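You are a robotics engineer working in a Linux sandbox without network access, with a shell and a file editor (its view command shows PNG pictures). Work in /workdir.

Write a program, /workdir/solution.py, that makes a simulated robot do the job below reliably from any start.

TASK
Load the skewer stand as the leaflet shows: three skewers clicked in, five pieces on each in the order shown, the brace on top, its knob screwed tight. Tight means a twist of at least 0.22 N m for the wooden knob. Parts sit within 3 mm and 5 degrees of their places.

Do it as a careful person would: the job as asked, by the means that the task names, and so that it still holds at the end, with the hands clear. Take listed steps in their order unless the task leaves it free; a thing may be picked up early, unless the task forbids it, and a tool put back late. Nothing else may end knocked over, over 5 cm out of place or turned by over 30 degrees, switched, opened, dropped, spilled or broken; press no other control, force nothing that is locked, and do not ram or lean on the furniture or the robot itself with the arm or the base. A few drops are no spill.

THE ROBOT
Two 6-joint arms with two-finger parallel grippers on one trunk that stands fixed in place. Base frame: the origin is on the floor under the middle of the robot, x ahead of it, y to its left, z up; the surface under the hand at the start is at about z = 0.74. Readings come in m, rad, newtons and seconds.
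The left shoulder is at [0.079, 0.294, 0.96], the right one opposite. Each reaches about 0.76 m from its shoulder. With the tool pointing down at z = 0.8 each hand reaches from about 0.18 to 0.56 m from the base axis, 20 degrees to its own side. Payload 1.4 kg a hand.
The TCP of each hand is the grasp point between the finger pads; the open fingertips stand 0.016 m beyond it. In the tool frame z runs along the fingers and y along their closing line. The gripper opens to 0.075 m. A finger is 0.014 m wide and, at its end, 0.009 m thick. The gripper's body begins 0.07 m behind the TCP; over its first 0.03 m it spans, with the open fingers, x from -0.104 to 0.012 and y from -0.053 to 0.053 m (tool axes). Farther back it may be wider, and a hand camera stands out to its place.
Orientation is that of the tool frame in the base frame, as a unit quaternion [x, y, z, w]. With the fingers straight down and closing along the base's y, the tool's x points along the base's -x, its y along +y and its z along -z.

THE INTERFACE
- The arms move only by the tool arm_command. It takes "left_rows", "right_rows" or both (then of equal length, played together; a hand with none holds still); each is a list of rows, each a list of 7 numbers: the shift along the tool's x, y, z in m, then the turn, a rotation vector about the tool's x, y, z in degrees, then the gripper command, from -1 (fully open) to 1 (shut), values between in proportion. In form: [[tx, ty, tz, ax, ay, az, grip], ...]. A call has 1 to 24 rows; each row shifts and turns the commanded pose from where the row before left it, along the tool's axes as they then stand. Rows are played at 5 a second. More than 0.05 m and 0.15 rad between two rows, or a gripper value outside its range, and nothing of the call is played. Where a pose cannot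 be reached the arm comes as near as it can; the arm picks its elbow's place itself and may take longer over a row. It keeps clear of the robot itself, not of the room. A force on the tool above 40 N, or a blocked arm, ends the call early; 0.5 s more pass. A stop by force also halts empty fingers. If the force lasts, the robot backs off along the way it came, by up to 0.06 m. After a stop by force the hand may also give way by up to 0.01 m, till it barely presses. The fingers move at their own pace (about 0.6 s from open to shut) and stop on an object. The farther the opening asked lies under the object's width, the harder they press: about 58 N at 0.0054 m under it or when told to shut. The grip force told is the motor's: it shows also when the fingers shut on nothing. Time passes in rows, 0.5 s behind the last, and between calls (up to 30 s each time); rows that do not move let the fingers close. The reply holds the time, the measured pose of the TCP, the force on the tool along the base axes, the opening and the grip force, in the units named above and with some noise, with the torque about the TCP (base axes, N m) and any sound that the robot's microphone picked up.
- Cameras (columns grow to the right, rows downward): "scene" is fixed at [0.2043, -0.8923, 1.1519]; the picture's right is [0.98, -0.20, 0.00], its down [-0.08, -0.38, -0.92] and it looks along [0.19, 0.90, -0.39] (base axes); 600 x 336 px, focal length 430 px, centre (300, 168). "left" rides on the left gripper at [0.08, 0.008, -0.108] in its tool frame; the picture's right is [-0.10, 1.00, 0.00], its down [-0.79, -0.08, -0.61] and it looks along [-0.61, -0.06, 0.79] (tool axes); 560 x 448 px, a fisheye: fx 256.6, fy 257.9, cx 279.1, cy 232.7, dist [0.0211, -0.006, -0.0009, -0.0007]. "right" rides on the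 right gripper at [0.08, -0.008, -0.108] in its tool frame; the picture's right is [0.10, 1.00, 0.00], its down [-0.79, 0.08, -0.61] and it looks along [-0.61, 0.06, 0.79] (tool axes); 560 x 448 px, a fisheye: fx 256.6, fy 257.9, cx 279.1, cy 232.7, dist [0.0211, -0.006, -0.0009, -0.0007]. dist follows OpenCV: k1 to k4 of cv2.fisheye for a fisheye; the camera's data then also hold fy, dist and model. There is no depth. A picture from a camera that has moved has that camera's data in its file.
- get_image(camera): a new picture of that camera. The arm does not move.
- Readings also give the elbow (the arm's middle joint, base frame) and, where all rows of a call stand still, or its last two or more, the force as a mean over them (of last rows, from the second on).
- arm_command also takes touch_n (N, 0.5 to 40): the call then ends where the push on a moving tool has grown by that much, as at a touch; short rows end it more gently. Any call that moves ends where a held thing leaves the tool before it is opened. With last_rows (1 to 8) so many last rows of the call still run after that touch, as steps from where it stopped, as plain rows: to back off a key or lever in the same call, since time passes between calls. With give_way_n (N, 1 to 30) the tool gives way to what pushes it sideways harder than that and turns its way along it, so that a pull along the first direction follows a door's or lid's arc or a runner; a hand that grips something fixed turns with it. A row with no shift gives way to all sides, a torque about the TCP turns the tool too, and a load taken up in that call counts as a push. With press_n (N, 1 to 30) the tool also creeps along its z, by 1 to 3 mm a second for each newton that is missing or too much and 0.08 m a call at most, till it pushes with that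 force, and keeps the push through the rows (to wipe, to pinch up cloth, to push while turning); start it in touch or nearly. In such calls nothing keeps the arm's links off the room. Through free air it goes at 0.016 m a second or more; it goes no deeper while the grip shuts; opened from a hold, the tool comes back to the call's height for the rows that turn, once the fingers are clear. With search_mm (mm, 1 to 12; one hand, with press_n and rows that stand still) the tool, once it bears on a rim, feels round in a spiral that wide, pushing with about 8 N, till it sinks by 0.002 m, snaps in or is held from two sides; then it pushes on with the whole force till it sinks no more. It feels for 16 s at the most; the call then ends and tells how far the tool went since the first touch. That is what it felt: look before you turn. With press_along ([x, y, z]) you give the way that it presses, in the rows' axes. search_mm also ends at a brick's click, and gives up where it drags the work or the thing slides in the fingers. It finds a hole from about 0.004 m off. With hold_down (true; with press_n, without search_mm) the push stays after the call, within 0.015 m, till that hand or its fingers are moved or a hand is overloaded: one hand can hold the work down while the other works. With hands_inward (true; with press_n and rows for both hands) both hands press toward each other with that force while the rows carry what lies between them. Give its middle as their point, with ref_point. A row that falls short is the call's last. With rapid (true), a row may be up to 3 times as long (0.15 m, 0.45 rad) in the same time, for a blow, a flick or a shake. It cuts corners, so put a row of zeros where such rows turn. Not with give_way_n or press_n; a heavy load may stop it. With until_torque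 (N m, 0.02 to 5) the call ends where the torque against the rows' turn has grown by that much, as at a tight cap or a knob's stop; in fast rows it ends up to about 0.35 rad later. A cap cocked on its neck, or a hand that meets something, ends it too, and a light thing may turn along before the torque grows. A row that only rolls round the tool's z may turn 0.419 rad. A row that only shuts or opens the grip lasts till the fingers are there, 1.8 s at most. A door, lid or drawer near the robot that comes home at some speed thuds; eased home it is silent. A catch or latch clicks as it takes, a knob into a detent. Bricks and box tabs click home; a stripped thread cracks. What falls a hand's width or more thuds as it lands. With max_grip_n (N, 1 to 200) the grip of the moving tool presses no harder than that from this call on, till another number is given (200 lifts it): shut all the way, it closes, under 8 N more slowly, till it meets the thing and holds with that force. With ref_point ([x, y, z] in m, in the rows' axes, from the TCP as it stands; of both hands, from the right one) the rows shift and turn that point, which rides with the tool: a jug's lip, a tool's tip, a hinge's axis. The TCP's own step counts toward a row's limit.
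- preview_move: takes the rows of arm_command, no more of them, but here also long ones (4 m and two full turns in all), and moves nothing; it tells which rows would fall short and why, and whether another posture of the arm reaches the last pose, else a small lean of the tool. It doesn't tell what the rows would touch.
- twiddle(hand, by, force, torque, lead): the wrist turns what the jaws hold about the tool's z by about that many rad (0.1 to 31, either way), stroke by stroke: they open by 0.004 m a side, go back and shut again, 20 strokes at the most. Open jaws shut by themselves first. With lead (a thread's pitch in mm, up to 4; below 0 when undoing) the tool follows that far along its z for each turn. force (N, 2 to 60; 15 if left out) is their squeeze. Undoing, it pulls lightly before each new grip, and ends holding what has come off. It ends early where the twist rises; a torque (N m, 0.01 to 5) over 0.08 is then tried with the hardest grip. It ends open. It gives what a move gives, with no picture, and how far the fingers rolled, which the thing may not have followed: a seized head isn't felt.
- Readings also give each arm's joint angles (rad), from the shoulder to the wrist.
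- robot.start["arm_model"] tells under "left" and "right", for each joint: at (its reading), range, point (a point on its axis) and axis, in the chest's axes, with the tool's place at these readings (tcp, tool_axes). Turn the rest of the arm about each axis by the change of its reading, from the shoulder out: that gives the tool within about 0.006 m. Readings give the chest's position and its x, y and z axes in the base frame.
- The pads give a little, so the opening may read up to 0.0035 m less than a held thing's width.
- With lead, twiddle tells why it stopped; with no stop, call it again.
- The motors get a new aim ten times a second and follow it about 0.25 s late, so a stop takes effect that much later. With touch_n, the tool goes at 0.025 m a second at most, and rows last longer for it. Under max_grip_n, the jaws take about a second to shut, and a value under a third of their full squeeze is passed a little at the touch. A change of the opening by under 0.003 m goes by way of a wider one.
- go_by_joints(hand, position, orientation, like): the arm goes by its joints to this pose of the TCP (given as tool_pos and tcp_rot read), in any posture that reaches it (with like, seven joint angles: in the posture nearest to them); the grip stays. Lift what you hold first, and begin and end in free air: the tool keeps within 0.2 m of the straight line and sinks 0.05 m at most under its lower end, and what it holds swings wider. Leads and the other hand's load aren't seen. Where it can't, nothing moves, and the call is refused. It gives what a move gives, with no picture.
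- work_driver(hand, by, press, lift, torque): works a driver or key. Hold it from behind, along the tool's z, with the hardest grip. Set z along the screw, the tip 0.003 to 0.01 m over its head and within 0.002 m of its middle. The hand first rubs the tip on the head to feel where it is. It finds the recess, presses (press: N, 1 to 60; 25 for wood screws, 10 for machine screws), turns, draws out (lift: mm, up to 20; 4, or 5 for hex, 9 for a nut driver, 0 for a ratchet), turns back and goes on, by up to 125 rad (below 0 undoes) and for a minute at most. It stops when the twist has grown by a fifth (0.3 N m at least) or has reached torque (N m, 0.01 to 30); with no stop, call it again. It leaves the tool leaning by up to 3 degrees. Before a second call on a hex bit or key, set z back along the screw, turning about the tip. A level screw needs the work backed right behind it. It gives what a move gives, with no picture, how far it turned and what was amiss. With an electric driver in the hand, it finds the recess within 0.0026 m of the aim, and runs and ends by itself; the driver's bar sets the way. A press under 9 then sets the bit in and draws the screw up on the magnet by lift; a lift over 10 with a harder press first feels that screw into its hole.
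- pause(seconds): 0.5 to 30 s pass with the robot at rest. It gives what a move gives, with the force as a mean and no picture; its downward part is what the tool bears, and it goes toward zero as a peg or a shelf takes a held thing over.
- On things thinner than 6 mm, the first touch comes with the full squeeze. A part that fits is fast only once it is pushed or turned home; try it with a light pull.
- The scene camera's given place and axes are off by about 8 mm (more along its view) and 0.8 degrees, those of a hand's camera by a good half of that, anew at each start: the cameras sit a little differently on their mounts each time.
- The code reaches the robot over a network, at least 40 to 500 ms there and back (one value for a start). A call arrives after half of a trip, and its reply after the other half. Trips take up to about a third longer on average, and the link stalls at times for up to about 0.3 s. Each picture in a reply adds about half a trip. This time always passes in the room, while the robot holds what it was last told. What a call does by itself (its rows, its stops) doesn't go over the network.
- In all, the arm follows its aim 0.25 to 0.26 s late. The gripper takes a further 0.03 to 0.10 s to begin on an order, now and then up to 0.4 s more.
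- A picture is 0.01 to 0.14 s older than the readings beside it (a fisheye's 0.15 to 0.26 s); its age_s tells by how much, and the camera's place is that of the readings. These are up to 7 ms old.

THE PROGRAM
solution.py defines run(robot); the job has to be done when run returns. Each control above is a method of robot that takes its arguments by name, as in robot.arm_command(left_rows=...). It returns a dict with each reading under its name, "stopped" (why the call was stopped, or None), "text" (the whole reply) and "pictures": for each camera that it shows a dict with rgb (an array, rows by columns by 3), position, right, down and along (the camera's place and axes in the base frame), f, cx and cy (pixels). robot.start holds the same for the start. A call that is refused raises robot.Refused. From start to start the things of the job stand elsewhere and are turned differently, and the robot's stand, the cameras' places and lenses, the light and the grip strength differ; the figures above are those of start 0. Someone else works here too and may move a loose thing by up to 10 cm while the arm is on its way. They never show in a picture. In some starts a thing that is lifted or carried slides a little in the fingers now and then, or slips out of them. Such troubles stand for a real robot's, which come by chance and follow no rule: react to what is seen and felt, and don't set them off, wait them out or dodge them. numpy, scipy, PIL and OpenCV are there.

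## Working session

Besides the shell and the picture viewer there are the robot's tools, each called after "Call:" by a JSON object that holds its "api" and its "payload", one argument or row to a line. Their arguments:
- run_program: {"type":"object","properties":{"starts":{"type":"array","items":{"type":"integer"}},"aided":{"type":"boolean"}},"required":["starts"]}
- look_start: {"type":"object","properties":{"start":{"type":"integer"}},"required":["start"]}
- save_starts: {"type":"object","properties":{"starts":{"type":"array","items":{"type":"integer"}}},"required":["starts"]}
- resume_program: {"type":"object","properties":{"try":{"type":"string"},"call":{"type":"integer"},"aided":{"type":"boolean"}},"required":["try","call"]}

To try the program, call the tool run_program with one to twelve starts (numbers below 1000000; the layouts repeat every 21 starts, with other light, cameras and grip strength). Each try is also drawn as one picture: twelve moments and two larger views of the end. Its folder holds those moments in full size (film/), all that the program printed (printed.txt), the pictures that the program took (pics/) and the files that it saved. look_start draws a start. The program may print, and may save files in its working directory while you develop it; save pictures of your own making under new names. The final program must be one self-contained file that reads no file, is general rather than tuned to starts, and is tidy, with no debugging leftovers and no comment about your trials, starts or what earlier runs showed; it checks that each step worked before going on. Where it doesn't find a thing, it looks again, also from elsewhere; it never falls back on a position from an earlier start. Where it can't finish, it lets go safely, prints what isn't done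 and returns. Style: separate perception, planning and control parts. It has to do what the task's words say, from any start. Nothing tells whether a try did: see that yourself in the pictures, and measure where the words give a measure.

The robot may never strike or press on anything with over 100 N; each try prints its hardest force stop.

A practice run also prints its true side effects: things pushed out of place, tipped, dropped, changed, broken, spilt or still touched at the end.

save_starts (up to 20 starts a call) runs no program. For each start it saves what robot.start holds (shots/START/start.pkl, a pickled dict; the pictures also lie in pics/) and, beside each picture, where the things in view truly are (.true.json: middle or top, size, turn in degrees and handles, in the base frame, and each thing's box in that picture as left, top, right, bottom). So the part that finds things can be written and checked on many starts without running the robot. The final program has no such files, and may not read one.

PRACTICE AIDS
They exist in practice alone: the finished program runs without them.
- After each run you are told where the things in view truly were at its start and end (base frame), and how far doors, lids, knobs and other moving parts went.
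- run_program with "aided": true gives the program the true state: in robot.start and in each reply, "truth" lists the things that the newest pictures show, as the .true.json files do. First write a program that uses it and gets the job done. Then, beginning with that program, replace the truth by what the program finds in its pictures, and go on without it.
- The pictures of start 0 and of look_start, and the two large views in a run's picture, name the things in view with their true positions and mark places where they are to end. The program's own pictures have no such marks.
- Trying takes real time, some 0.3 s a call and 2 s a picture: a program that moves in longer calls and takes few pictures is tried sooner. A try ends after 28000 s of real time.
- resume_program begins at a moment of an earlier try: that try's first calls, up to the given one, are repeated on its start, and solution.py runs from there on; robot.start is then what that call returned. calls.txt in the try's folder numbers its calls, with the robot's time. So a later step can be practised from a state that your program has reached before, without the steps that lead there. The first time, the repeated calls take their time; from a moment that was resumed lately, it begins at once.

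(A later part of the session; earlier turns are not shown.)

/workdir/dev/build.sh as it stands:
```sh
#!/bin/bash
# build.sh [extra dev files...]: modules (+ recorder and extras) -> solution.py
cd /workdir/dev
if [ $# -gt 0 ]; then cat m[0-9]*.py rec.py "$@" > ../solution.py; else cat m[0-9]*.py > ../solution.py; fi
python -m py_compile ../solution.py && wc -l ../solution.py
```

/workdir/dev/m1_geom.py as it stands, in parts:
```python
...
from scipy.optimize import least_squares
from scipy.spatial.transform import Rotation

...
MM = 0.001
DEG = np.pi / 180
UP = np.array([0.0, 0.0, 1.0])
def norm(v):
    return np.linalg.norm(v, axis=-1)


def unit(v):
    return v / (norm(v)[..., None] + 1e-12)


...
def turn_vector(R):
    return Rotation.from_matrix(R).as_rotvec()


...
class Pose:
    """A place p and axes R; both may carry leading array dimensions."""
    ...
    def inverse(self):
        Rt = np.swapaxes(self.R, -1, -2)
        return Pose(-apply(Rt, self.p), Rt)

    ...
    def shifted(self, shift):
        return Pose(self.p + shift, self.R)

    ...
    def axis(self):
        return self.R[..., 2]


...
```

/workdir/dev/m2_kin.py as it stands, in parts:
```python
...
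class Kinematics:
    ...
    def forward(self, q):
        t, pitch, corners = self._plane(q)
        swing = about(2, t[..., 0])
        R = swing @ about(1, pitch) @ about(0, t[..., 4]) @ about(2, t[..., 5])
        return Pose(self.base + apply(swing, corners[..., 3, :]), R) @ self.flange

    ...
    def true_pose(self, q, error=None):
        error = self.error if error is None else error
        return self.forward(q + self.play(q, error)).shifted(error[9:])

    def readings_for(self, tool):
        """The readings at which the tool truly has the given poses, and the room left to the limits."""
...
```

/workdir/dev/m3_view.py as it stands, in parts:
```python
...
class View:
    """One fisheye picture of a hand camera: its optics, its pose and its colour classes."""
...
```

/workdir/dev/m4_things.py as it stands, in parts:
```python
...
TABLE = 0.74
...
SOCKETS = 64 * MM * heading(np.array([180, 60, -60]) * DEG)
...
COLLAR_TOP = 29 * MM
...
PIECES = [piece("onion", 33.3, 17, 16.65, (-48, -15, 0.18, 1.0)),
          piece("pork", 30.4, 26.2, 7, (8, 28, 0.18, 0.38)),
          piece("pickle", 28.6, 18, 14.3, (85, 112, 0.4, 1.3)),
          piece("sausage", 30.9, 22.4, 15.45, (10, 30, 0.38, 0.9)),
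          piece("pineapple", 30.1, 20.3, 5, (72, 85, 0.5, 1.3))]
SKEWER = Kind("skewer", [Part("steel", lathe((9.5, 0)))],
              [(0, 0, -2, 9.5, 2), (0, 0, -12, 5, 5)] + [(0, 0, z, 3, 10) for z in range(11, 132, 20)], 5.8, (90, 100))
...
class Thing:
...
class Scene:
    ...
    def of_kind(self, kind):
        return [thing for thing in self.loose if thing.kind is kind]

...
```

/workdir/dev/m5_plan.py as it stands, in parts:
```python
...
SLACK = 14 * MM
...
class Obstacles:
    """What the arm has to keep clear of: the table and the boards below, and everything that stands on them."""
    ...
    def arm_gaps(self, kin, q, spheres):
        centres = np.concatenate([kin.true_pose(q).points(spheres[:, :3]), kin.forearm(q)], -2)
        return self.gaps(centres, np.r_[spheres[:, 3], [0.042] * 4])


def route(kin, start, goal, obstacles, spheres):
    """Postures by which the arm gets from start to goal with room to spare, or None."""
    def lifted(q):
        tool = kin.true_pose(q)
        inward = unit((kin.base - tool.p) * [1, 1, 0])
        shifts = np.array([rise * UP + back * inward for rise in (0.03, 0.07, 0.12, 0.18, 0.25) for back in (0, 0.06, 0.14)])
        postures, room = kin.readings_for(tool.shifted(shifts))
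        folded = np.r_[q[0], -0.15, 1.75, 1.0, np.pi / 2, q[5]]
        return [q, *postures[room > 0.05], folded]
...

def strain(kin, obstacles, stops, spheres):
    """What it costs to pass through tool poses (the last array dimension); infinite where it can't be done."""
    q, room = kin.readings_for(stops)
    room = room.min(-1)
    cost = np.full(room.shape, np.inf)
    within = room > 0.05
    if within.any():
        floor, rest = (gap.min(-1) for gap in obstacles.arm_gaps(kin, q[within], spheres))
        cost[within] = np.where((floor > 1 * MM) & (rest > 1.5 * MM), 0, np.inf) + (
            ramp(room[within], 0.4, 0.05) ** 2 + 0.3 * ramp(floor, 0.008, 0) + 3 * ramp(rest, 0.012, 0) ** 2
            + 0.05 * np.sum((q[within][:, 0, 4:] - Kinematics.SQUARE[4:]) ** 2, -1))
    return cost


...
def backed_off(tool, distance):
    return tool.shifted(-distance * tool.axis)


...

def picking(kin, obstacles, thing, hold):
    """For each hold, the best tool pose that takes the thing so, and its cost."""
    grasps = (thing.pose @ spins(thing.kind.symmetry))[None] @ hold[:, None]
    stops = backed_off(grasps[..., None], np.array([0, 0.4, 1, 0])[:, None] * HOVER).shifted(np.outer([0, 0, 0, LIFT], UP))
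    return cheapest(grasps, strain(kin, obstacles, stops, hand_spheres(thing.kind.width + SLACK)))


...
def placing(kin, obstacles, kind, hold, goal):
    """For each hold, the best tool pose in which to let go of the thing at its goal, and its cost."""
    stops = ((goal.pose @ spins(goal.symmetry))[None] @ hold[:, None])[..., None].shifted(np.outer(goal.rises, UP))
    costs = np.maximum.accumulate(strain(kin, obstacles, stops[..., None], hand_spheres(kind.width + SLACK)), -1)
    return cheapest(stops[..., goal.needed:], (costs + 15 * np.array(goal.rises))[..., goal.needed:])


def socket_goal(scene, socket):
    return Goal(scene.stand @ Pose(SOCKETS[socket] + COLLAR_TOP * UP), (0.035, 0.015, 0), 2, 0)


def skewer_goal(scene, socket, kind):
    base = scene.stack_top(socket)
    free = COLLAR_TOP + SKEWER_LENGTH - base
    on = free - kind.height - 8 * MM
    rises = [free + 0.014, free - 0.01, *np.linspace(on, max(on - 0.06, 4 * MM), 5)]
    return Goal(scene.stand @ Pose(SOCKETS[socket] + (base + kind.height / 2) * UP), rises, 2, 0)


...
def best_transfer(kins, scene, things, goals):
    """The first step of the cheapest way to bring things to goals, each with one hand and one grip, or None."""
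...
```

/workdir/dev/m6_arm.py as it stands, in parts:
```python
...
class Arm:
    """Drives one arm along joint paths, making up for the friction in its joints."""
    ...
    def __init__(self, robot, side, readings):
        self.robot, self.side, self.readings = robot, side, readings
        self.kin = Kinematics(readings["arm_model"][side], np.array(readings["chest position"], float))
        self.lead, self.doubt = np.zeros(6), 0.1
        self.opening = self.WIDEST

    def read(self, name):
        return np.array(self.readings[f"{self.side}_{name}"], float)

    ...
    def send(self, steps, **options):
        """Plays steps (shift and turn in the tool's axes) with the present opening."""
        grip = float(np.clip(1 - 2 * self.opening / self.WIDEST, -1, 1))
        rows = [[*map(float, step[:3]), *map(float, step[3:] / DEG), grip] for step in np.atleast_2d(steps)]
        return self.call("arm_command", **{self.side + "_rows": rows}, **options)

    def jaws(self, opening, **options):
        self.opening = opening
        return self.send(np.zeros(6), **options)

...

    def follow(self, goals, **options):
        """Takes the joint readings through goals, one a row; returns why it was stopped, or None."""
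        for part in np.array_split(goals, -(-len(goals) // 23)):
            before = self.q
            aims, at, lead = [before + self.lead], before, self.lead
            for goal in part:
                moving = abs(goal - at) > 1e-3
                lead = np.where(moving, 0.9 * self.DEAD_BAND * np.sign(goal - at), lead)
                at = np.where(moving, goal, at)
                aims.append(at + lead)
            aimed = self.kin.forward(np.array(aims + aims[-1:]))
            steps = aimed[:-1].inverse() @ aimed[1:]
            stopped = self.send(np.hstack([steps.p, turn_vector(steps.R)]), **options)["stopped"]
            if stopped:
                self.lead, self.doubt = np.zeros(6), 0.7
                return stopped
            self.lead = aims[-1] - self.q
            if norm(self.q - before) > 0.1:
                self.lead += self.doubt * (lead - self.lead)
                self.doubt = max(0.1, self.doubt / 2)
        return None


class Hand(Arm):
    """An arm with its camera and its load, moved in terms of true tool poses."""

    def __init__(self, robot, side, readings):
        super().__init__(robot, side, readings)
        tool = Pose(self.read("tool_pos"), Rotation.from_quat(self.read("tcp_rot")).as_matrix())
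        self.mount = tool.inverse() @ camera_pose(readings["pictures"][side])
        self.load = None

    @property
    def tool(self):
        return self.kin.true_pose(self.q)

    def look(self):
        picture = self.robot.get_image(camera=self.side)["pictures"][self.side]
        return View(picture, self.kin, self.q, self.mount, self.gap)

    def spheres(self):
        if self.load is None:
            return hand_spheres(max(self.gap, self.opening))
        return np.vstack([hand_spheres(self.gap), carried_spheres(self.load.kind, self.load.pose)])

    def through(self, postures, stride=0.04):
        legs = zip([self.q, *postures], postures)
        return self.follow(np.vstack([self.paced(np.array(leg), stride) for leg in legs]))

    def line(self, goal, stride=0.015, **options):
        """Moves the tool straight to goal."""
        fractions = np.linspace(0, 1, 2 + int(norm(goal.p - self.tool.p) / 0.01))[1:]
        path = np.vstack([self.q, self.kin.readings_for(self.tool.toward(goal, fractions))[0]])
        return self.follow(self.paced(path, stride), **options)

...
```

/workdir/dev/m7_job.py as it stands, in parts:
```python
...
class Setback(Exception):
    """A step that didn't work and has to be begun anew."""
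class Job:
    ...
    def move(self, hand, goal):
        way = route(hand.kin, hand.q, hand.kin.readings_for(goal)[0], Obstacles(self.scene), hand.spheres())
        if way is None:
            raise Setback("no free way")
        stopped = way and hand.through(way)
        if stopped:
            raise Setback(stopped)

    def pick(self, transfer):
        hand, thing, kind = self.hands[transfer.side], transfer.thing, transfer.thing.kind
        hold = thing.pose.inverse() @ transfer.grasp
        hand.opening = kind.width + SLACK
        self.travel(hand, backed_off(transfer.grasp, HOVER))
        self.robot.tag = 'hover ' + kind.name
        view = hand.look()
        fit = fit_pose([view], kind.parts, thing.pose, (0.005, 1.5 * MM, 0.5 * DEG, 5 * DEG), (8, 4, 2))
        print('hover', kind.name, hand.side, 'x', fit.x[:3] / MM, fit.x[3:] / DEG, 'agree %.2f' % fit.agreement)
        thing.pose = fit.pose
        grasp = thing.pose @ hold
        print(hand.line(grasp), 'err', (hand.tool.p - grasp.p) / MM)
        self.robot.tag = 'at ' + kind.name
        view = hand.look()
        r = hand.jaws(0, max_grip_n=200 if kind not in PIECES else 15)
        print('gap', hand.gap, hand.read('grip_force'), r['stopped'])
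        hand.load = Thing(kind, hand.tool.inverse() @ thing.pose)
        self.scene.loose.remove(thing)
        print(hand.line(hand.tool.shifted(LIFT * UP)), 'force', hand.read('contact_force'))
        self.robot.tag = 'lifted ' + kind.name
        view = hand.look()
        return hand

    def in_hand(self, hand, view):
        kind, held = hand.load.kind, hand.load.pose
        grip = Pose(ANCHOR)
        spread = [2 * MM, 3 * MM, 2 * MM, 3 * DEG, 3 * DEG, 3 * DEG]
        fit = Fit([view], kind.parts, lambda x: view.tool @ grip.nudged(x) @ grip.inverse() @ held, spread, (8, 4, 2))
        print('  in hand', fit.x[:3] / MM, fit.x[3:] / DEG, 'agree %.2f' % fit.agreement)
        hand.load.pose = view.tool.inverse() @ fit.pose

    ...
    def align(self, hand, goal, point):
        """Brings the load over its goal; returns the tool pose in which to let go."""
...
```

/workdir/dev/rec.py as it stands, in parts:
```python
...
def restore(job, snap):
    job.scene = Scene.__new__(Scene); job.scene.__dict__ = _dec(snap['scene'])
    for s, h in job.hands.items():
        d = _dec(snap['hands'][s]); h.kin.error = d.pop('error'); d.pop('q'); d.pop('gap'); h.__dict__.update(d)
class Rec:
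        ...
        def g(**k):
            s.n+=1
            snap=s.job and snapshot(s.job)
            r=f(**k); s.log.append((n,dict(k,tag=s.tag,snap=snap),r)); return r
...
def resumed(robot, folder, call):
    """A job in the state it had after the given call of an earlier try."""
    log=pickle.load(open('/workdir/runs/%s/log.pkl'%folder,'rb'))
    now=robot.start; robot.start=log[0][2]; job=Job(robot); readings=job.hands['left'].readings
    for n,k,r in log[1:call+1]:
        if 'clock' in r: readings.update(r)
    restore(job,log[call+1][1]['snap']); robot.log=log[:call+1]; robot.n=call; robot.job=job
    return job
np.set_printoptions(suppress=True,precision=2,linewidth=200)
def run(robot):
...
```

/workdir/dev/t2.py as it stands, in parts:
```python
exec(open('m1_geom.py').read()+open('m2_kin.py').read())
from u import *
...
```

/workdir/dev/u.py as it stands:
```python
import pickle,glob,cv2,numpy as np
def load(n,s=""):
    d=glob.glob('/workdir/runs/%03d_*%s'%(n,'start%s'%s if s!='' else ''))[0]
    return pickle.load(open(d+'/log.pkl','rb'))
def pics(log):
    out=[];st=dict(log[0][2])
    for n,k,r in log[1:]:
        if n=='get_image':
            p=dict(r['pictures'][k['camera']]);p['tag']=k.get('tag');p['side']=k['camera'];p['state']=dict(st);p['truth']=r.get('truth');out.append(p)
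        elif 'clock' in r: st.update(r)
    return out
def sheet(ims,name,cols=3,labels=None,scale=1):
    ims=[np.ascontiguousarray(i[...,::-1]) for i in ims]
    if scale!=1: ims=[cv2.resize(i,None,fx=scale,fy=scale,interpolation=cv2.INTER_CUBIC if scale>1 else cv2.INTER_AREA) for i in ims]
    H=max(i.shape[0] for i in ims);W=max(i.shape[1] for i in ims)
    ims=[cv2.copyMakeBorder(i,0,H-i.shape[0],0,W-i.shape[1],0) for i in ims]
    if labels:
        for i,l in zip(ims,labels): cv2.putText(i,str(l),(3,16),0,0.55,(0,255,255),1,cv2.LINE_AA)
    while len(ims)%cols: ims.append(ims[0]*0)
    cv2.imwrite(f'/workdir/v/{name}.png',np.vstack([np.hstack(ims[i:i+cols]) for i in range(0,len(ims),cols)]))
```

View /workdir/v/a.png

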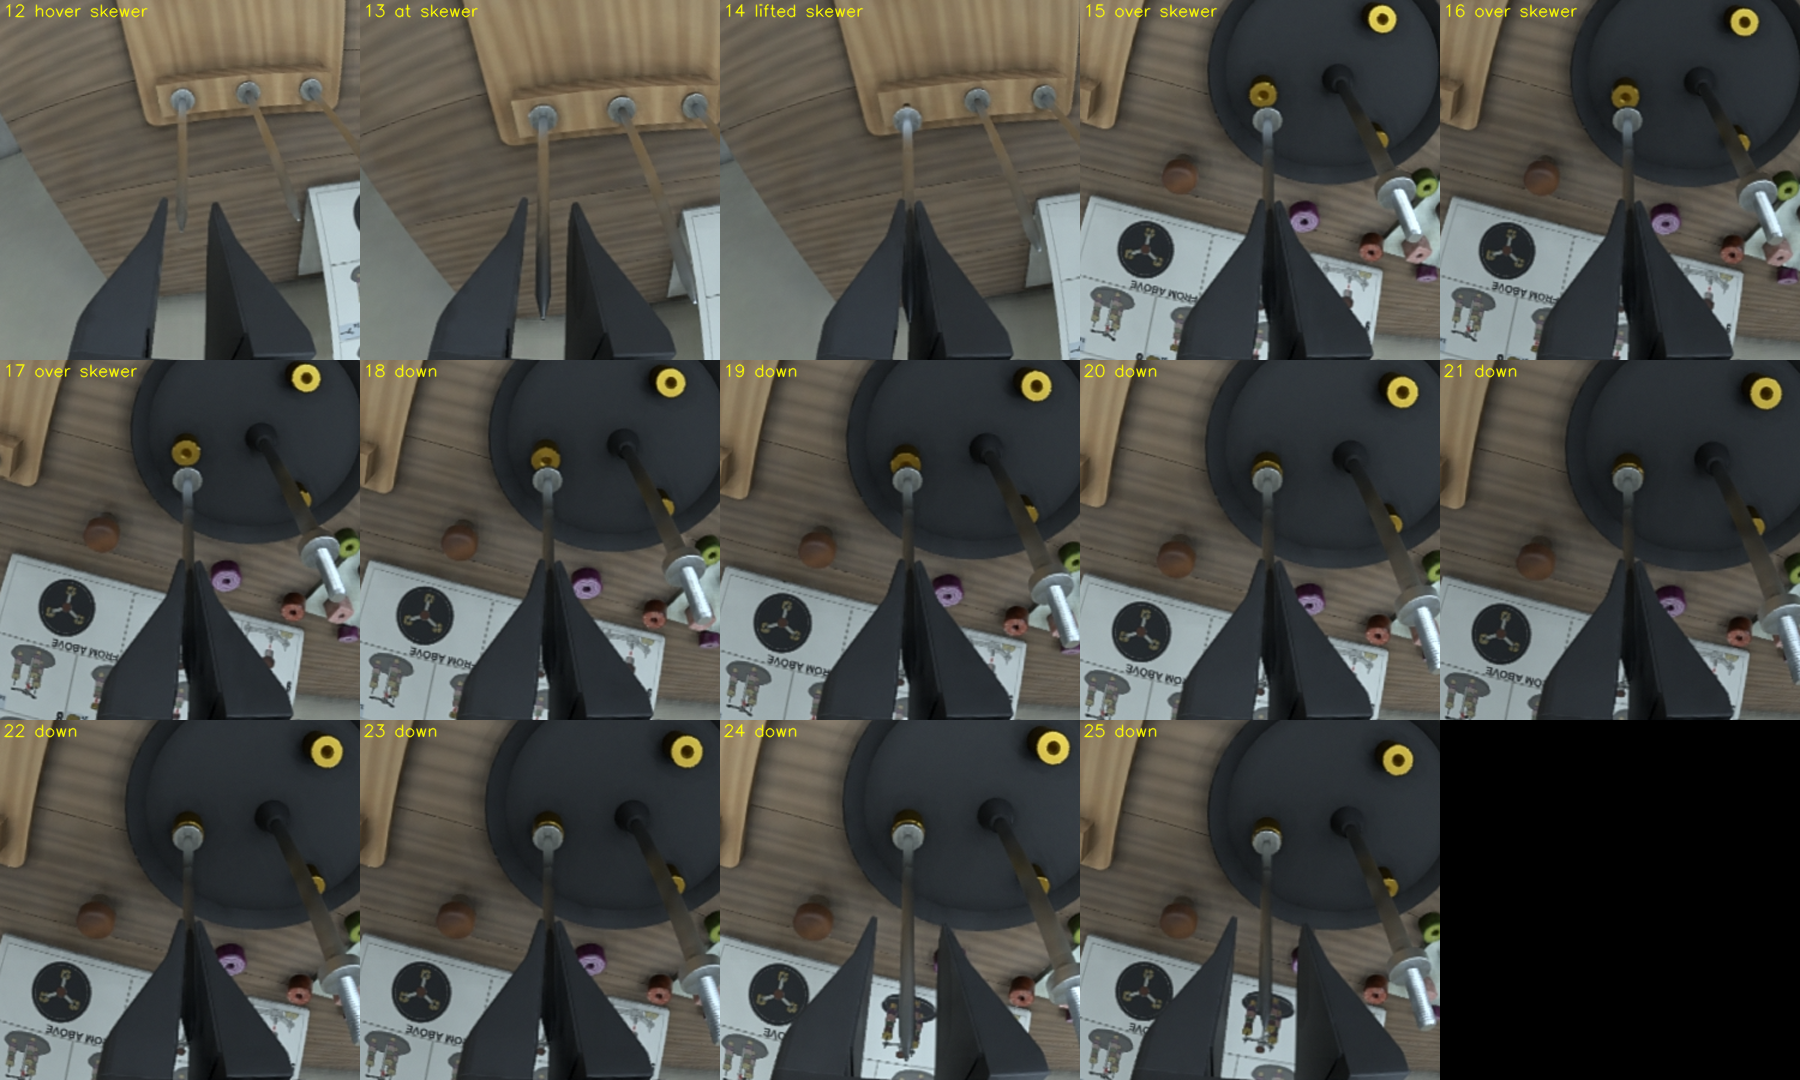

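```bash
cd /workdir/dev; python - <<'EOF'
s=open('m6_arm.py').read()
s=s.replace('''            if stopped:
                self.lead, self.doubt = np.zeros(6), 0.7
                return stopped
''','''            if stopped:
                way = np.vstack([np.linspace(a, b, 20) for a, b in zip(aims, aims[1:])])
                got = norm(self.kin.forward(way).p - self.kin.forward(self.q).p).argmin()
                self.lead, self.doubt = way[got] - self.q, 0.4
                return stopped
''')
open('m6_arm.py','w').write(s)
s=open('m7_job.py').read()
s=s.replace('''        kind, held = hand.load.kind, hand.load.pose
''','''        kind, held = hand.load.kind, hand.load.taken
''').replace('''        self.scene.loose.remove(thing)
''','''        hand.load.taken = hand.load.pose
        self.scene.loose.remove(thing)
''').replace("spread = [2 * MM, 3 * MM, 2 * MM, 3 * DEG, 3 * DEG, 3 * DEG]","spread = [2 * MM, 3 * MM, (0.3 if kind is SKEWER else 1.5) * MM, 3 * DEG, 3 * DEG, 3 * DEG]")
open('m7_job.py','w').write(s)
s=open('rec.py').read()
s=s.replace('''np.set_printoptions''','''_follow=Arm.follow
def _logged(self,goals,**o):
    a=(self.q,self.lead.copy(),self.doubt);r=_follow(self,goals,**o)
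    self.robot.log[-1][1]['follow']=(self.side,*a,goals,self.q,self.lead.copy());return r
Arm.follow=_logged
np.set_printoptions''')
open('rec.py','w').write(s)
EOF
cat > e6.py <<'EOF'
def say(hand,r):
    print('   ', r if not isinstance(r,dict) else [l[:60] for l in r['text'].split('\n') if not l.startswith(('left_','right_','chest','left j','right j'))], 'z %.1f'%((hand.tool.p[2]-TABLE)/MM),'F',hand.read('contact_force'),'gap %.1f'%(hand.gap/MM),'call',hand.robot.n)
def main(robot):
    job=resumed(robot,'009_start0',24);S=job.scene
    goals={i:socket_goal(S,i) for i in range(3)}
    while goals:
        tr=best_transfer(job.kins,S,S.of_kind(SKEWER),goals);print(tr.cost,tr.goal,tr.grasp.axis)
        hand=job.pick(tr)
        rel=job.align(hand,goals.pop(tr.goal),np.array([0,0,-0.015]))
        print('release z',(rel.p[2]-TABLE)/MM)
        robot.tag='down'
        r=hand.line(rel.shifted(-0.02*UP),touch_n=15);say(hand,hand.readings)
        r=hand.line(hand.tool.shifted(0.005*UP));say(hand,hand.readings);hand.look()
        r=hand.jaws(0.02);say(hand,r);hand.load=None
        S.fitted.append(Thing(SKEWER,Pose(SOCKETS[tr.goal]+COLLAR_TOP*UP)))
        hand.line(backed_off(hand.tool,0.04));hand.look()
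    for kind in PIECES[:2]:
      goals={i:skewer_goal(S,i,kind) for i in range(3)}
      while goals:
        tr=best_transfer(job.kins,S,S.of_kind(kind),goals);print(tr.cost,tr.goal,tr.grasp.axis)
        hand=job.pick(tr);g=goals.pop(tr.goal)
        rel=job.align(hand,g,np.array([0,0,-kind.height/2]));top=hand.tool
        print('release z',(rel.p[2]-TABLE)/MM)
        robot.tag='down'
        r=hand.line(top.shifted(-0.011*UP),touch_n=6);say(hand,hand.readings);hand.look()
        r=hand.line(rel,touch_n=6);say(hand,hand.readings);hand.look()
        r=hand.jaws(kind.width+SLACK);say(hand,r);hand.load=None;hand.look()
        S.fitted.append(Thing(kind,S.stand.inverse()@g.pose))
        hand.line(top);hand.look()
EOF
./build.sh e6.py
```

```text
1388 ../solution.py
```

Call:
{"api": "resume_program", "payload": {
  "try": "009_start0",
  "call": 24,
  "aided": true
}}

```text
start 0: the program crashed; ended at 76 s after 28 calls; force stops 0; side effects: skewer is still touched; picture: runs/010_start0/film.png
truly, at the start (base frame, m): skewer stand middle [0.365, -0.12, 0.831], turned -90.0 degrees; three-armed brace middle [0.282, -0.38, 0.773], turned -94.0 degrees; red onion piece middle [0.273, 0.31, 0.749], turned -139.0 degrees; red onion piece middle [0.554, 0.164, 0.754], turned 95.0 degrees; red onion piece middle [0.523, -0.075, 0.749], turned 141.0 degrees; pork cube middle [0.387, 0.277, 0.753], turned -17.0 degrees; pork cube middle [0.504, 0.086, 0.763], turned -90.0 degrees; pork cube middle [0.433, 0.21, 0.763], turned -72.0 degrees; pickle chunk middle [0.332, 0.233, 0.759], turned 105.0 degrees; pickle chunk middle [0.421, 0.028, 0.749], turned 18.0 degrees; pickle chunk middle [0.501, 0.169, 0.759], turned -7.0 degrees; smoked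 sausage chunk middle [0.532, 0.03, 0.756], turned -173.0 degrees; smoked sausage chunk middle [0.436, 0.083, 0.761], turned 81.0 degrees; smoked sausage chunk middle [0.444, 0.149, 0.761], turned -100.0 degrees; pineapple chunk middle [0.213, 0.287, 0.75], turned 79.0 degrees; pineapple chunk middle [0.469, 0.277, 0.75], turned -141.0 degrees
truly, at the end (base frame, m): skewer stand middle [0.365, -0.12, 0.831], turned -90.0 degrees; three-armed brace middle [0.282, -0.38, 0.773], turned -94.0 degrees; red onion piece middle [0.273, 0.31, 0.749], turned -139.0 degrees; red onion piece middle [0.554, 0.164, 0.754], turned 95.0 degrees; red onion piece middle [0.523, -0.075, 0.749], turned 141.0 degrees; pork cube middle [0.387, 0.277, 0.753], turned -17.0 degrees; pork cube middle [0.504, 0.086, 0.763], turned -90.0 degrees; pork cube middle [0.433, 0.21, 0.763], turned -72.0 degrees; pickle chunk middle [0.332, 0.233, 0.759], turned 105.0 degrees; pickle chunk middle [0.421, 0.028, 0.749], turned 18.0 degrees; pickle chunk middle [0.501, 0.169, 0.759], turned -7.0 degrees; smoked sausage chunk middle [0.532, 0.03, 0.756], turned -173.0 degrees; smoked sausage chunk middle [0.436, 0.083, 0.761], turned 81.0 degrees; smoked sausage chunk middle [0.444, 0.149, 0.761], turned -100.0 degrees; pineapple chunk middle [0.213, 0.287, 0.75], turned 79.0 degrees; pineapple chunk middle [0.469, 0.277, 0.75], turned -141.0 degrees
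0.04049985952418102 2 [ 0.16 -0.06 -0.98]
hover skewer right x [-2.8   0.72  0.69] [-0.02 -0.08 -0.42] agree 0.85
None err [-1.09 -0.52  2.78]
gap 0.0048 58.2 None
None force [-1.3 -0.4 -1.5]
  in hand [ 0.27 -0.47 -0.03] [ 0.38 -0.21  0.07] agree 0.53
  stand [-1.24 -0.12  0.99] [-0.26  0.2  -0.37] agree 0.84
  miss [ -0.73   0.47 -19.53] low 0.0 cost [0.] axis [-0.    0.01  1.  ]
  in hand [ 0.42 -0.45 -0.03] [ 0.49 -0.3   0.01] agree 0.51
  stand [-0.9   0.22  1.08] [-0.25  0.18 -0.28] agree 0.84
  miss [  1.5    0.66 -19.26] low 0.0 cost [0.] axis [0.   0.01 1.  ]
  in hand [ 0.43 -0.43 -0.03] [ 0.48 -0.34 -0.01] agree 0.52
  stand [-0.24  0.4   1.43] [-0.24  0.16 -0.23] agree 0.85
  miss [  1.31   0.2  -19.05] low 0.0 cost [0.] axis [0.   0.01 1.  ]
release z 138.69842066926142
    ['clock: 59.5', 'heard: snap', 'stopped in row 6 (right hand): the force on the tool changed'] z 137.9 F [-0.8  0.2 -0.3] gap 4.8 call 40
    ['clock: 60.9'] z 139.0 F [ 0.1 -0.2 -3.1] gap 4.8 call 41
    ['clock: 62.7'] z 139.3 F [ 1.   0.2 -0.3] gap 19.6 call 43
0.0405327563716955 1 [ 0.16 -0.06 -0.98]
hover skewer right x [-2.44 -2.53  0.45] [-0.03 -0.04  0.31] agree 0.81
None err [ 1.4  -0.12  2.3 ]
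gap 0.0049 58.1 None
None force [ 0.8  1.2 -1. ]
Traceback (most recent call last):
  File "solution.py", line 1358, in run
    try: main(robot)
         ~~~~^^^^^^^
  File "solution.py", line 1368, in main
    rel=job.align(hand,goals.pop(tr.goal),np.array([0,0,-0.015]))
  File "solution.py", line 1288, in align
    self.travel(hand, hover)
    ~~~~~~~~~~~^^^^^^^^^^^^^
  File "solution.py", line 1234, in travel
    self.move(hand, goal)
    ~~~~~~~~~^^^^^^^^^^^^
  File "solution.py", line 1239, in move
    raise Setback("no free way")
<run_path>.Setback: no free way
```

```bash
cd /workdir/dev; python - <<'EOF'
s=open('m5_plan.py').read()
i=s.index('def route(');j=s.index('def strain(')
s=s[:i]+'''def via_postures(kin, ends):
    """Postures that a route may pass through: the ends, lifted and drawn in, and a scatter between them."""
    tools = kin.true_pose(ends)
    inward = unit((kin.base - tools.p) * [1, 1, 0])
    shifts = np.array([rise * UP + back * inward for rise in (0.02, 0.05, 0.1, 0.16, 0.23) for back in (0, 0.05, 0.12)])
    lifted, room = kin.readings_for(tools[None].shifted(shifts))
    chance = np.random.default_rng(0)
    blend = np.clip(chance.uniform(-0.3, 1.3, (250, 1)), 0, 1)
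    scatter = ends[0] + blend * (ends[1] - ends[0]) + chance.normal([0, -0.2, -0.1, 0, 0, 0], [0.2, 0.25, 0.3, 0.3, 0.1, 0.1], (250, 6))
    usable = (kin.inverse(kin.forward(scatter))[1] > 0.1) & (kin.forward(scatter).axis[:, 2] < -0.2)
    return np.vstack([ends, lifted[room > 0.05], scatter[usable]])


def route(kin, start, goal, obstacles, spheres, margin):
    """Postures by which the arm gets from start to goal, or None. Away from the ends it keeps the margin."""
    ends = np.array([start, goal])
    tight, places = np.minimum(*obstacles.arm_gaps(kin, ends, spheres)) - 2 * MM, kin.true_pose(ends).p

    def free(q):
        away = norm(kin.true_pose(q).p[:, None] - places)
        return np.minimum(*obstacles.arm_gaps(kin, q, spheres)) > np.minimum((tight + 9 * margin * away).min(1), margin)

    nodes = via_postures(kin, ends)
    nodes = nodes[free(nodes) | (np.arange(len(nodes)) < 2)]
    points = kin.true_pose(nodes).p
    lengths = 0.05 + norm(points[:, None] - points) + 0.1 * abs(nodes[:, None] - nodes).max(-1)
    checked = set()
    for _ in range(250):
        before = dijkstra(lengths, indices=1, return_predecessors=True)[1]
        way = [0]
        while way[-1] > 1 or len(way) == 1:
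            way.append(before[way[-1]])
        if way[-1] < 0:
            break
        for a, b in zip(way, way[1:]):
            if (a, b) not in checked and not free(np.linspace(nodes[a], nodes[b], int(lengths[a, b] / 0.015))).all():
                lengths[a, b] = lengths[b, a] = np.inf
                break
            checked.add((a, b))
        else:
            return nodes[way[1:]]
    return None


'''+s[j:]
open('m5_plan.py','w').write(s)
s=open('m1_geom.py').read()
s=s.replace("from scipy.spatial.transform","from scipy.sparse.csgraph import dijkstra\nfrom scipy.spatial.transform")
open('m1_geom.py','w').write(s)
s=open('m7_job.py').read()
i=s.index("        way = route(");j=s.index("    def pick")
s=s[:i]+'''        for margin in (0.028, 0.016, 0.008):
            way = route(hand.kin, hand.q, hand.kin.readings_for(goal)[0], Obstacles(self.scene), hand.spheres(), margin)
            if way is not None:
                break
        else:
            raise Setback("no free way")
        stopped = hand.through(way, 1.5 * margin)
        if stopped:
            raise Setback(stopped)

'''+s[j:]
open('m7_job.py','w').write(s)
EOF
cat > off.py <<'EOF'
# offline job from a log: job=offline(log, call)
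from lib import *
exec(compile(open('/workdir/dev/rec.py').read(),'rec.py','exec'))
class Fake:
    def __init__(s,log): s.start=log[0][2]; s.tag=''
def offline(log,call):
    job=Job(Fake(log));readings=job.hands['left'].readings
    for n,k,r in log[1:call+1]:
        if 'clock' in r: readings.update(r)
    restore(job,log[call+1][1]['snap']);return job
def viewat(log,call):
    """job state just before picture call `call`, and its view"""
    job=offline(log,call-1);n,k,r=log[call];h=job.hands[k['camera']]
    return job,h,View(r['pictures'][k['camera']],h.kin,h.q,h.mount,h.gap)
def tagged(log,word): return [i for i,(n,k,r) in enumerate(log) if n=='get_image' and word in k.get('tag','')]
np.set_printoptions(suppress=True,precision=3,linewidth=200)
EOF
cat > t15.py <<'EOF'
from off import *
log=load(10,0);job=offline(log,len(log)-2);h=job.hands['right'];S=job.scene;goal=socket_goal(S,1)
release,cost=placing(h.kin,Obstacles(S),SKEWER,h.load.pose.inverse()[None],goal);hover=release[0].shifted(0.035*UP);print(hover.p,hover.axis,cost)
q=h.kin.readings_for(hover);print(q,Obstacles(S).arm_gaps(h.kin,np.array([h.q,q[0]]),h.spheres()))
for m in (0.028,0.016,0.008):
    t=time.time();w=route(h.kin,h.q,q[0],Obstacles(S),h.spheres(),m);print(m,time.time()-t,w, w is not None and h.kin.true_pose(w).p)
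for n,k,r in log:
    if 'follow' in k:
        s,q0,l0,d,g,q1,l1=k['follow'];print(k['tag'][:12].ljust(12),len(g),'want',((g[-1]-q0)*1e3).round().astype(int),'err',((q1-g[-1])*1e3).round().astype(int),'lead',(l0*1e3).round().astype(int),'->',(l1*1e3).round().astype(int))
EOF
python t15.py
```

```text
[ 0.39  -0.059  0.912] [ 0.155  0.1   -0.983] [0.]
(array([0.622, 0.546, 1.383, 1.004, 1.6  , 0.06 ]), np.float64(0.5315553152740338)) (array([0.034, 0.045]), array([0.013, 0.019]))
0.028 0.32053661346435547 [[0.051 0.688 1.042 1.076 1.644 0.018]
 [0.622 0.546 1.383 1.004 1.6   0.06 ]] [[ 0.528 -0.282  0.942]
 [ 0.39  -0.059  0.912]]
0.016 0.23845958709716797 [[-0.238  0.262  1.709  0.956  1.6    0.049]
 [ 0.622  0.546  1.383  1.004  1.6    0.06 ]] [[ 0.389 -0.376  0.931]
 [ 0.39  -0.059  0.912]]
0.008 0.18364858627319336 [[-0.127  0.476  1.363  1.286  1.5   -0.025]
 [ 0.622  0.546  1.383  1.004  1.6    0.06 ]] [[ 0.407 -0.327  0.949]
 [ 0.39  -0.059  0.912]]
             12 want [-944 -533  682  202   -1  -83] err [10  3 -3  2  1  6] lead [  5  11  -7  -3 -10  -5] -> [-14 -13  13   5  -7 -11]
             6 want [ 122  437 -344 -292   16  157] err [ 4 -6  5  2  0 -1] lead [ -6  10 -16  13   6   8] -> [  1  15 -15  -8   5   6]
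hover skewer 5 want [  -4   57  112 -172    1    8] err [-1 -7  0  6  2 -3] lead [  1  15 -15  -8   5   6] -> [ -3  17  10 -11   5   7]
at skewer    4 want [  0 -22 -88 109   0   0] err [0 1 2 3 2 0] lead [ -3  17  10 -11   5   7] -> [ -3 -11 -11   4   3   7]
lifted skewe 13 want [ 726 -167  243  -77   20  124] err [ 2  0 -3  6 -1 -2] lead [ -3 -11 -11   4   3   7] -> [  3  10  -7 -12   7   7]
over skewer  1 want [ 0  0  0  1 -2  0] err [ 1  2 -2  5  0  2] lead [  3  10  -7 -12   7   7] -> [ 2  8 -5  2 -7  5]
over skewer  1 want [ 0  0  0 -5  0  0] err [ 0  1 -2  4 -1  0] lead [ 2  8 -5  2 -7  5] -> [  2   7  -3 -10  -6   5]
over skewer  1 want [ 0  0  0 -4  1  0] err [ 0  0  0  4 -1  0] lead [  2   7  -3 -10  -6   5] -> [  2   7  -3 -10  -6   5]
down         5 want [   0   62  141 -200    0    0] err [  0 -32 -38  62   1   2] lead [  2   7  -3 -10  -6   5] -> [  2   8 -13  24  -7   3]
down         2 want [  0  -6 -13  19   0   0] err [  0   4  11 -19   0   0] lead [  2   8 -13  24  -7   3] -> [  2 -14 -20  25  -7   3]
down         4 want [  2 -65 -75 139   0   2] err [  0   0  14 -24   0  -2] lead [  2 -14 -20  25  -7   3] -> [  4 -10 -18  20  -7   6]
down         11 want [-595  125 -235  124    1    2] err [ -2 -15  20 -24   3  -2] lead [  4 -10 -18  20  -7   6] -> [-3 22 -6 13  4  6]
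hover skewer 5 want [  -8   75   89 -146   -5  -13] err [-1 -9  4 -8 -4  2] lead [-3 22 -6 13  4  6] -> [-3 18  6  1 -2 -6]
at skewer    4 want [  0 -25 -86 110   0   0] err [  1   2   5 -14   1   0] lead [-3 18  6  1 -2 -6] -> [ -4 -11 -14  19  -3  -6]
```

```bash
cd /workdir/dev; python - <<'EOF'
s=open('m6_arm.py').read()
i=s.index('    def follow(');j=s.index('class Hand')
s=s[:i]+'''    def follow(self, goals, **options):
        """Takes the joint readings through goals, one a row; returns why it was stopped, or None.

        A joint moves only once its aim leads it by the dead band, so the aims run ahead of the goals.
        The aim can't be read: lead is an estimate of it, and doubt the variance of that estimate.
        """
        for part in np.array_split(goals, -(-len(goals) // 23)):
            before = self.q
            aims, at, lead = [before + self.lead], before, self.lead
            short = abs(part[-1] - before) < 0.02
            for goal in part:
                way = np.sign(goal - at) * (abs(goal - at) > 1e-3)
                lead = np.where(way, way * np.maximum(0.9 * self.DEAD_BAND, way * lead * short), lead)
                at = np.where(way, goal, at)
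                aims.append(at + lead)
            aimed = self.kin.forward(np.array(aims + aims[-1:]))
            steps = aimed[:-1].inverse() @ aimed[1:]
            stopped = self.send(np.hstack([steps.p, turn_vector(steps.R)]), **options)["stopped"]
            if stopped:
                line = np.vstack([np.linspace(a, b, 20) for a, b in zip(aimed.p, aimed.p[1:])])
                here = self.kin.forward(self.q)
                self.lead = self.kin.inverse(Pose(line[norm(line - here.p).argmin()], here.R))[0] - self.q
                self.doubt[:] = 0.01 ** 2
                return stopped
            self.lead = aims[-1] - self.q
            surprise = (lead - self.lead) * (abs(self.q - before) > 0.03)
            self.doubt = np.maximum(self.doubt + 0.001 ** 2, surprise ** 2 - 0.007 ** 2)
            gain = self.doubt / (self.doubt + 0.004 ** 2) * (surprise != 0)
            self.lead, self.doubt = self.lead + gain * surprise, self.doubt * (1 - gain)
        return None


'''+s[j:]
s=s.replace("self.lead, self.doubt = np.zeros(6), 0.1","self.lead, self.doubt = np.zeros(6), np.zeros(6)")
open('m6_arm.py','w').write(s)
s=open('rec.py').read()
s=s.replace("h.__dict__.update(d)","h.__dict__.update(d); h.doubt=h.doubt if np.ndim(h.doubt) else np.zeros(6)").replace("self.lead.copy(),self.doubt)","self.lead.copy(),self.doubt.copy())")
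open('rec.py','w').write(s)
EOF
./build.sh e6.py
```

```text
1409 ../solution.py
```

Call:
{"api": "resume_program", "payload": {
  "try": "009_start0",
  "call": 24
}}

```text
start 0: the program ran to its end; ended at 346 s after 189 calls; force stops 0; side effects: none; picture: runs/011_start0/film.png
truly, at the start (base frame, m): skewer stand middle [0.365, -0.12, 0.831], turned -90.0 degrees; three-armed brace middle [0.282, -0.38, 0.773], turned -94.0 degrees; red onion piece middle [0.273, 0.31, 0.749], turned -139.0 degrees; red onion piece middle [0.554, 0.164, 0.754], turned 95.0 degrees; red onion piece middle [0.523, -0.075, 0.749], turned 141.0 degrees; pork cube middle [0.387, 0.277, 0.753], turned -17.0 degrees; pork cube middle [0.504, 0.086, 0.763], turned -90.0 degrees; pork cube middle [0.433, 0.21, 0.763], turned -72.0 degrees; pickle chunk middle [0.332, 0.233, 0.759], turned 105.0 degrees; pickle chunk middle [0.421, 0.028, 0.749], turned 18.0 degrees; pickle chunk middle [0.501, 0.169, 0.759], turned -7.0 degrees; smoked sausage chunk middle [0.532, 0.03, 0.756], turned -173.0 degrees; smoked sausage chunk middle [0.436, 0.083, 0.761], turned 81.0 degrees; smoked sausage chunk middle [0.444, 0.149, 0.761], turned -100.0 degrees; pineapple chunk middle [0.213, 0.287, 0.75], turned 79.0 degrees; pineapple chunk middle [0.469, 0.277, 0.75], turned -141.0 degrees
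truly, at the end (base frame, m): skewer stand middle [0.365, -0.12, 0.831], turned -90.0 degrees; three-armed brace middle [0.282, -0.38, 0.773], turned -94.0 degrees; red onion piece middle [0.301, -0.12, 0.779], turned -76.0 degrees; red onion piece middle [0.383, -0.092, 0.755], turned -51.0 degrees; red onion piece middle [0.396, -0.175, 0.78], turned 127.0 degrees; pork cube middle [0.302, -0.121, 0.802], turned 178.0 degrees; pork cube middle [0.396, -0.175, 0.803], turned -16.0 degrees; pork cube middle [0.397, -0.065, 0.784], turned 165.0 degrees; pickle chunk middle [0.332, 0.233, 0.759], turned 104.0 degrees; pickle chunk middle [0.421, 0.028, 0.749], turned 18.0 degrees; pickle chunk middle [0.501, 0.169, 0.759], turned -7.0 degrees; smoked sausage chunk middle [0.532, 0.03, 0.756], turned -173.0 degrees; smoked sausage chunk middle [0.436, 0.083, 0.761], turned 81.0 degrees; smoked sausage chunk middle [0.444, 0.149, 0.761], turned -100.0 degrees; pineapple chunk middle [0.213, 0.287, 0.75], turned 79.0 degrees; pineapple chunk middle [0.469, 0.277, 0.75], turned -141.0 degrees
.  ] agree 0.55
  miss [  -0.11    0.47 -124.85] low 0.02980000000000005 cost [0.58] axis [-0.02 -0.01  1.  ]
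release z 101.7248821635237
    ['clock: 250.4'] z 197.2 F [ 1.2 -1.6  0. ] gap 30.0 call 159
    ['clock: 256.2'] z 101.2 F [ 0.4 -0.2 -0.1] gap 30.0 call 161
    ['clock: 257.9'] z 101.2 F [-0.4 -0.2  1.4] gap 43.8 call 163
1.1075606673139085 0 [ 0.08  0.3  -0.95]
hover pork left x [0.43 5.   1.82] [-0.03 -0.28 -0.12] agree 0.79
None err [ 0.93  0.21 -0.4 ]
gap 0.0298 15.2 None
None force [-0.1 -0.6 -1.2]
  in hand [ 0.69 -0.79  0.59] [-0.88  0.02 -2.08] agree 0.83
  stand [-2.21 -4.45  3.47] [-0.01  0.39  0.07] agree 0.63
  miss [  -0.23   -4.94 -124.1 ] low 0.02980000000000005 cost [0.77] axis [-0.01  0.    1.  ]
  in hand [ 0.67 -1.19  0.6 ] [ 1.56 -0.57  1.94] agree 0.84
  stand [-2.66 -5.54  3.75] [-0.09  0.3   0.02] agree 0.60
  miss [  -1.32    1.5  -123.6 ] low 0.02980000000000005 cost [0.77] axis [0.01 0.04 1.  ]
  in hand [ 0.37 -1.3   1.29] [-0.35 -2.15  0.85] agree 0.82
  stand [-1.54 -4.46  3.83] [-0.04  0.32  0.05] agree 0.62
  miss [   0.34    1.94 -122.74] low 0.02980000000000005 cost [0.77] axis [-0.01  0.06  1.  ]
release z 109.79193353073013
    ['clock: 294.1'] z 201.6 F [ 0.6 -0.4  0.3] gap 29.8 call 183
    ['clock: 300.2', 'stopped in row 9 (left hand): the force on the tool changed '] z 112.7 F [ 0.2 -0.1  0.6] gap 29.8 call 185
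    ['clock: 301.8'] z 112.7 F [0.  0.2 0.8] gap 43.8 call 187
1.311498488084907 2 [ 0.62  0.01 -0.79]
hover pork right x [-2.04 -0.92  0.19] [ 0.02 -0.09 -0.08] agree 0.84
None err [-0.8   2.45  3.65]
gap 0.03 14.8 None
None force [-0.5  0.9 -1.8]
  in hand [-2.09  5.13  2.26] [ 1.24  0.01 -0.2 ] agree 0.66
  stand [-0.19  1.29  2.1 ] [ 0.08  0.09 -0.07] agree 0.45
  miss [   7.46   -2.87 -123.19] low 0.02980000000000005 cost [0.55] axis [-0.01  0.02  1.  ]
  in hand [-2.25  5.18  2.35] [ 0.06 -0.6  -0.13] agree 0.70
  stand [-0.77  1.11  1.34] [-0.01  0.21 -0.09] agree 0.44
  miss [   2.46    0.03 -122.8 ] low 0.02980000000000005 cost [0.55] axis [-0.02  0.02  1.  ]
  in hand [-2.52  5.44  3.05] [ 1.03 -1.58  0.01] agree 0.73
  stand [-0.19  1.51  1.15] [-0.05  0.06  0.07] agree 0.46
  miss [   0.86    0.39 -122.82] low 0.02980000000000005 cost [0.55] axis [-0.04  0.01  1.  ]
release z 106.68229620534453
    ['clock: 334.8'] z 204.0 F [-0.4  1.2  1. ] gap 30.1 call 206
    ['clock: 340.4'] z 107.8 F [ 0.3 -0.1  0.1] gap 30.1 call 208
    ['clock: 342.2'] z 107.0 F [0.7 0.3 0. ] gap 43.8 call 210
```

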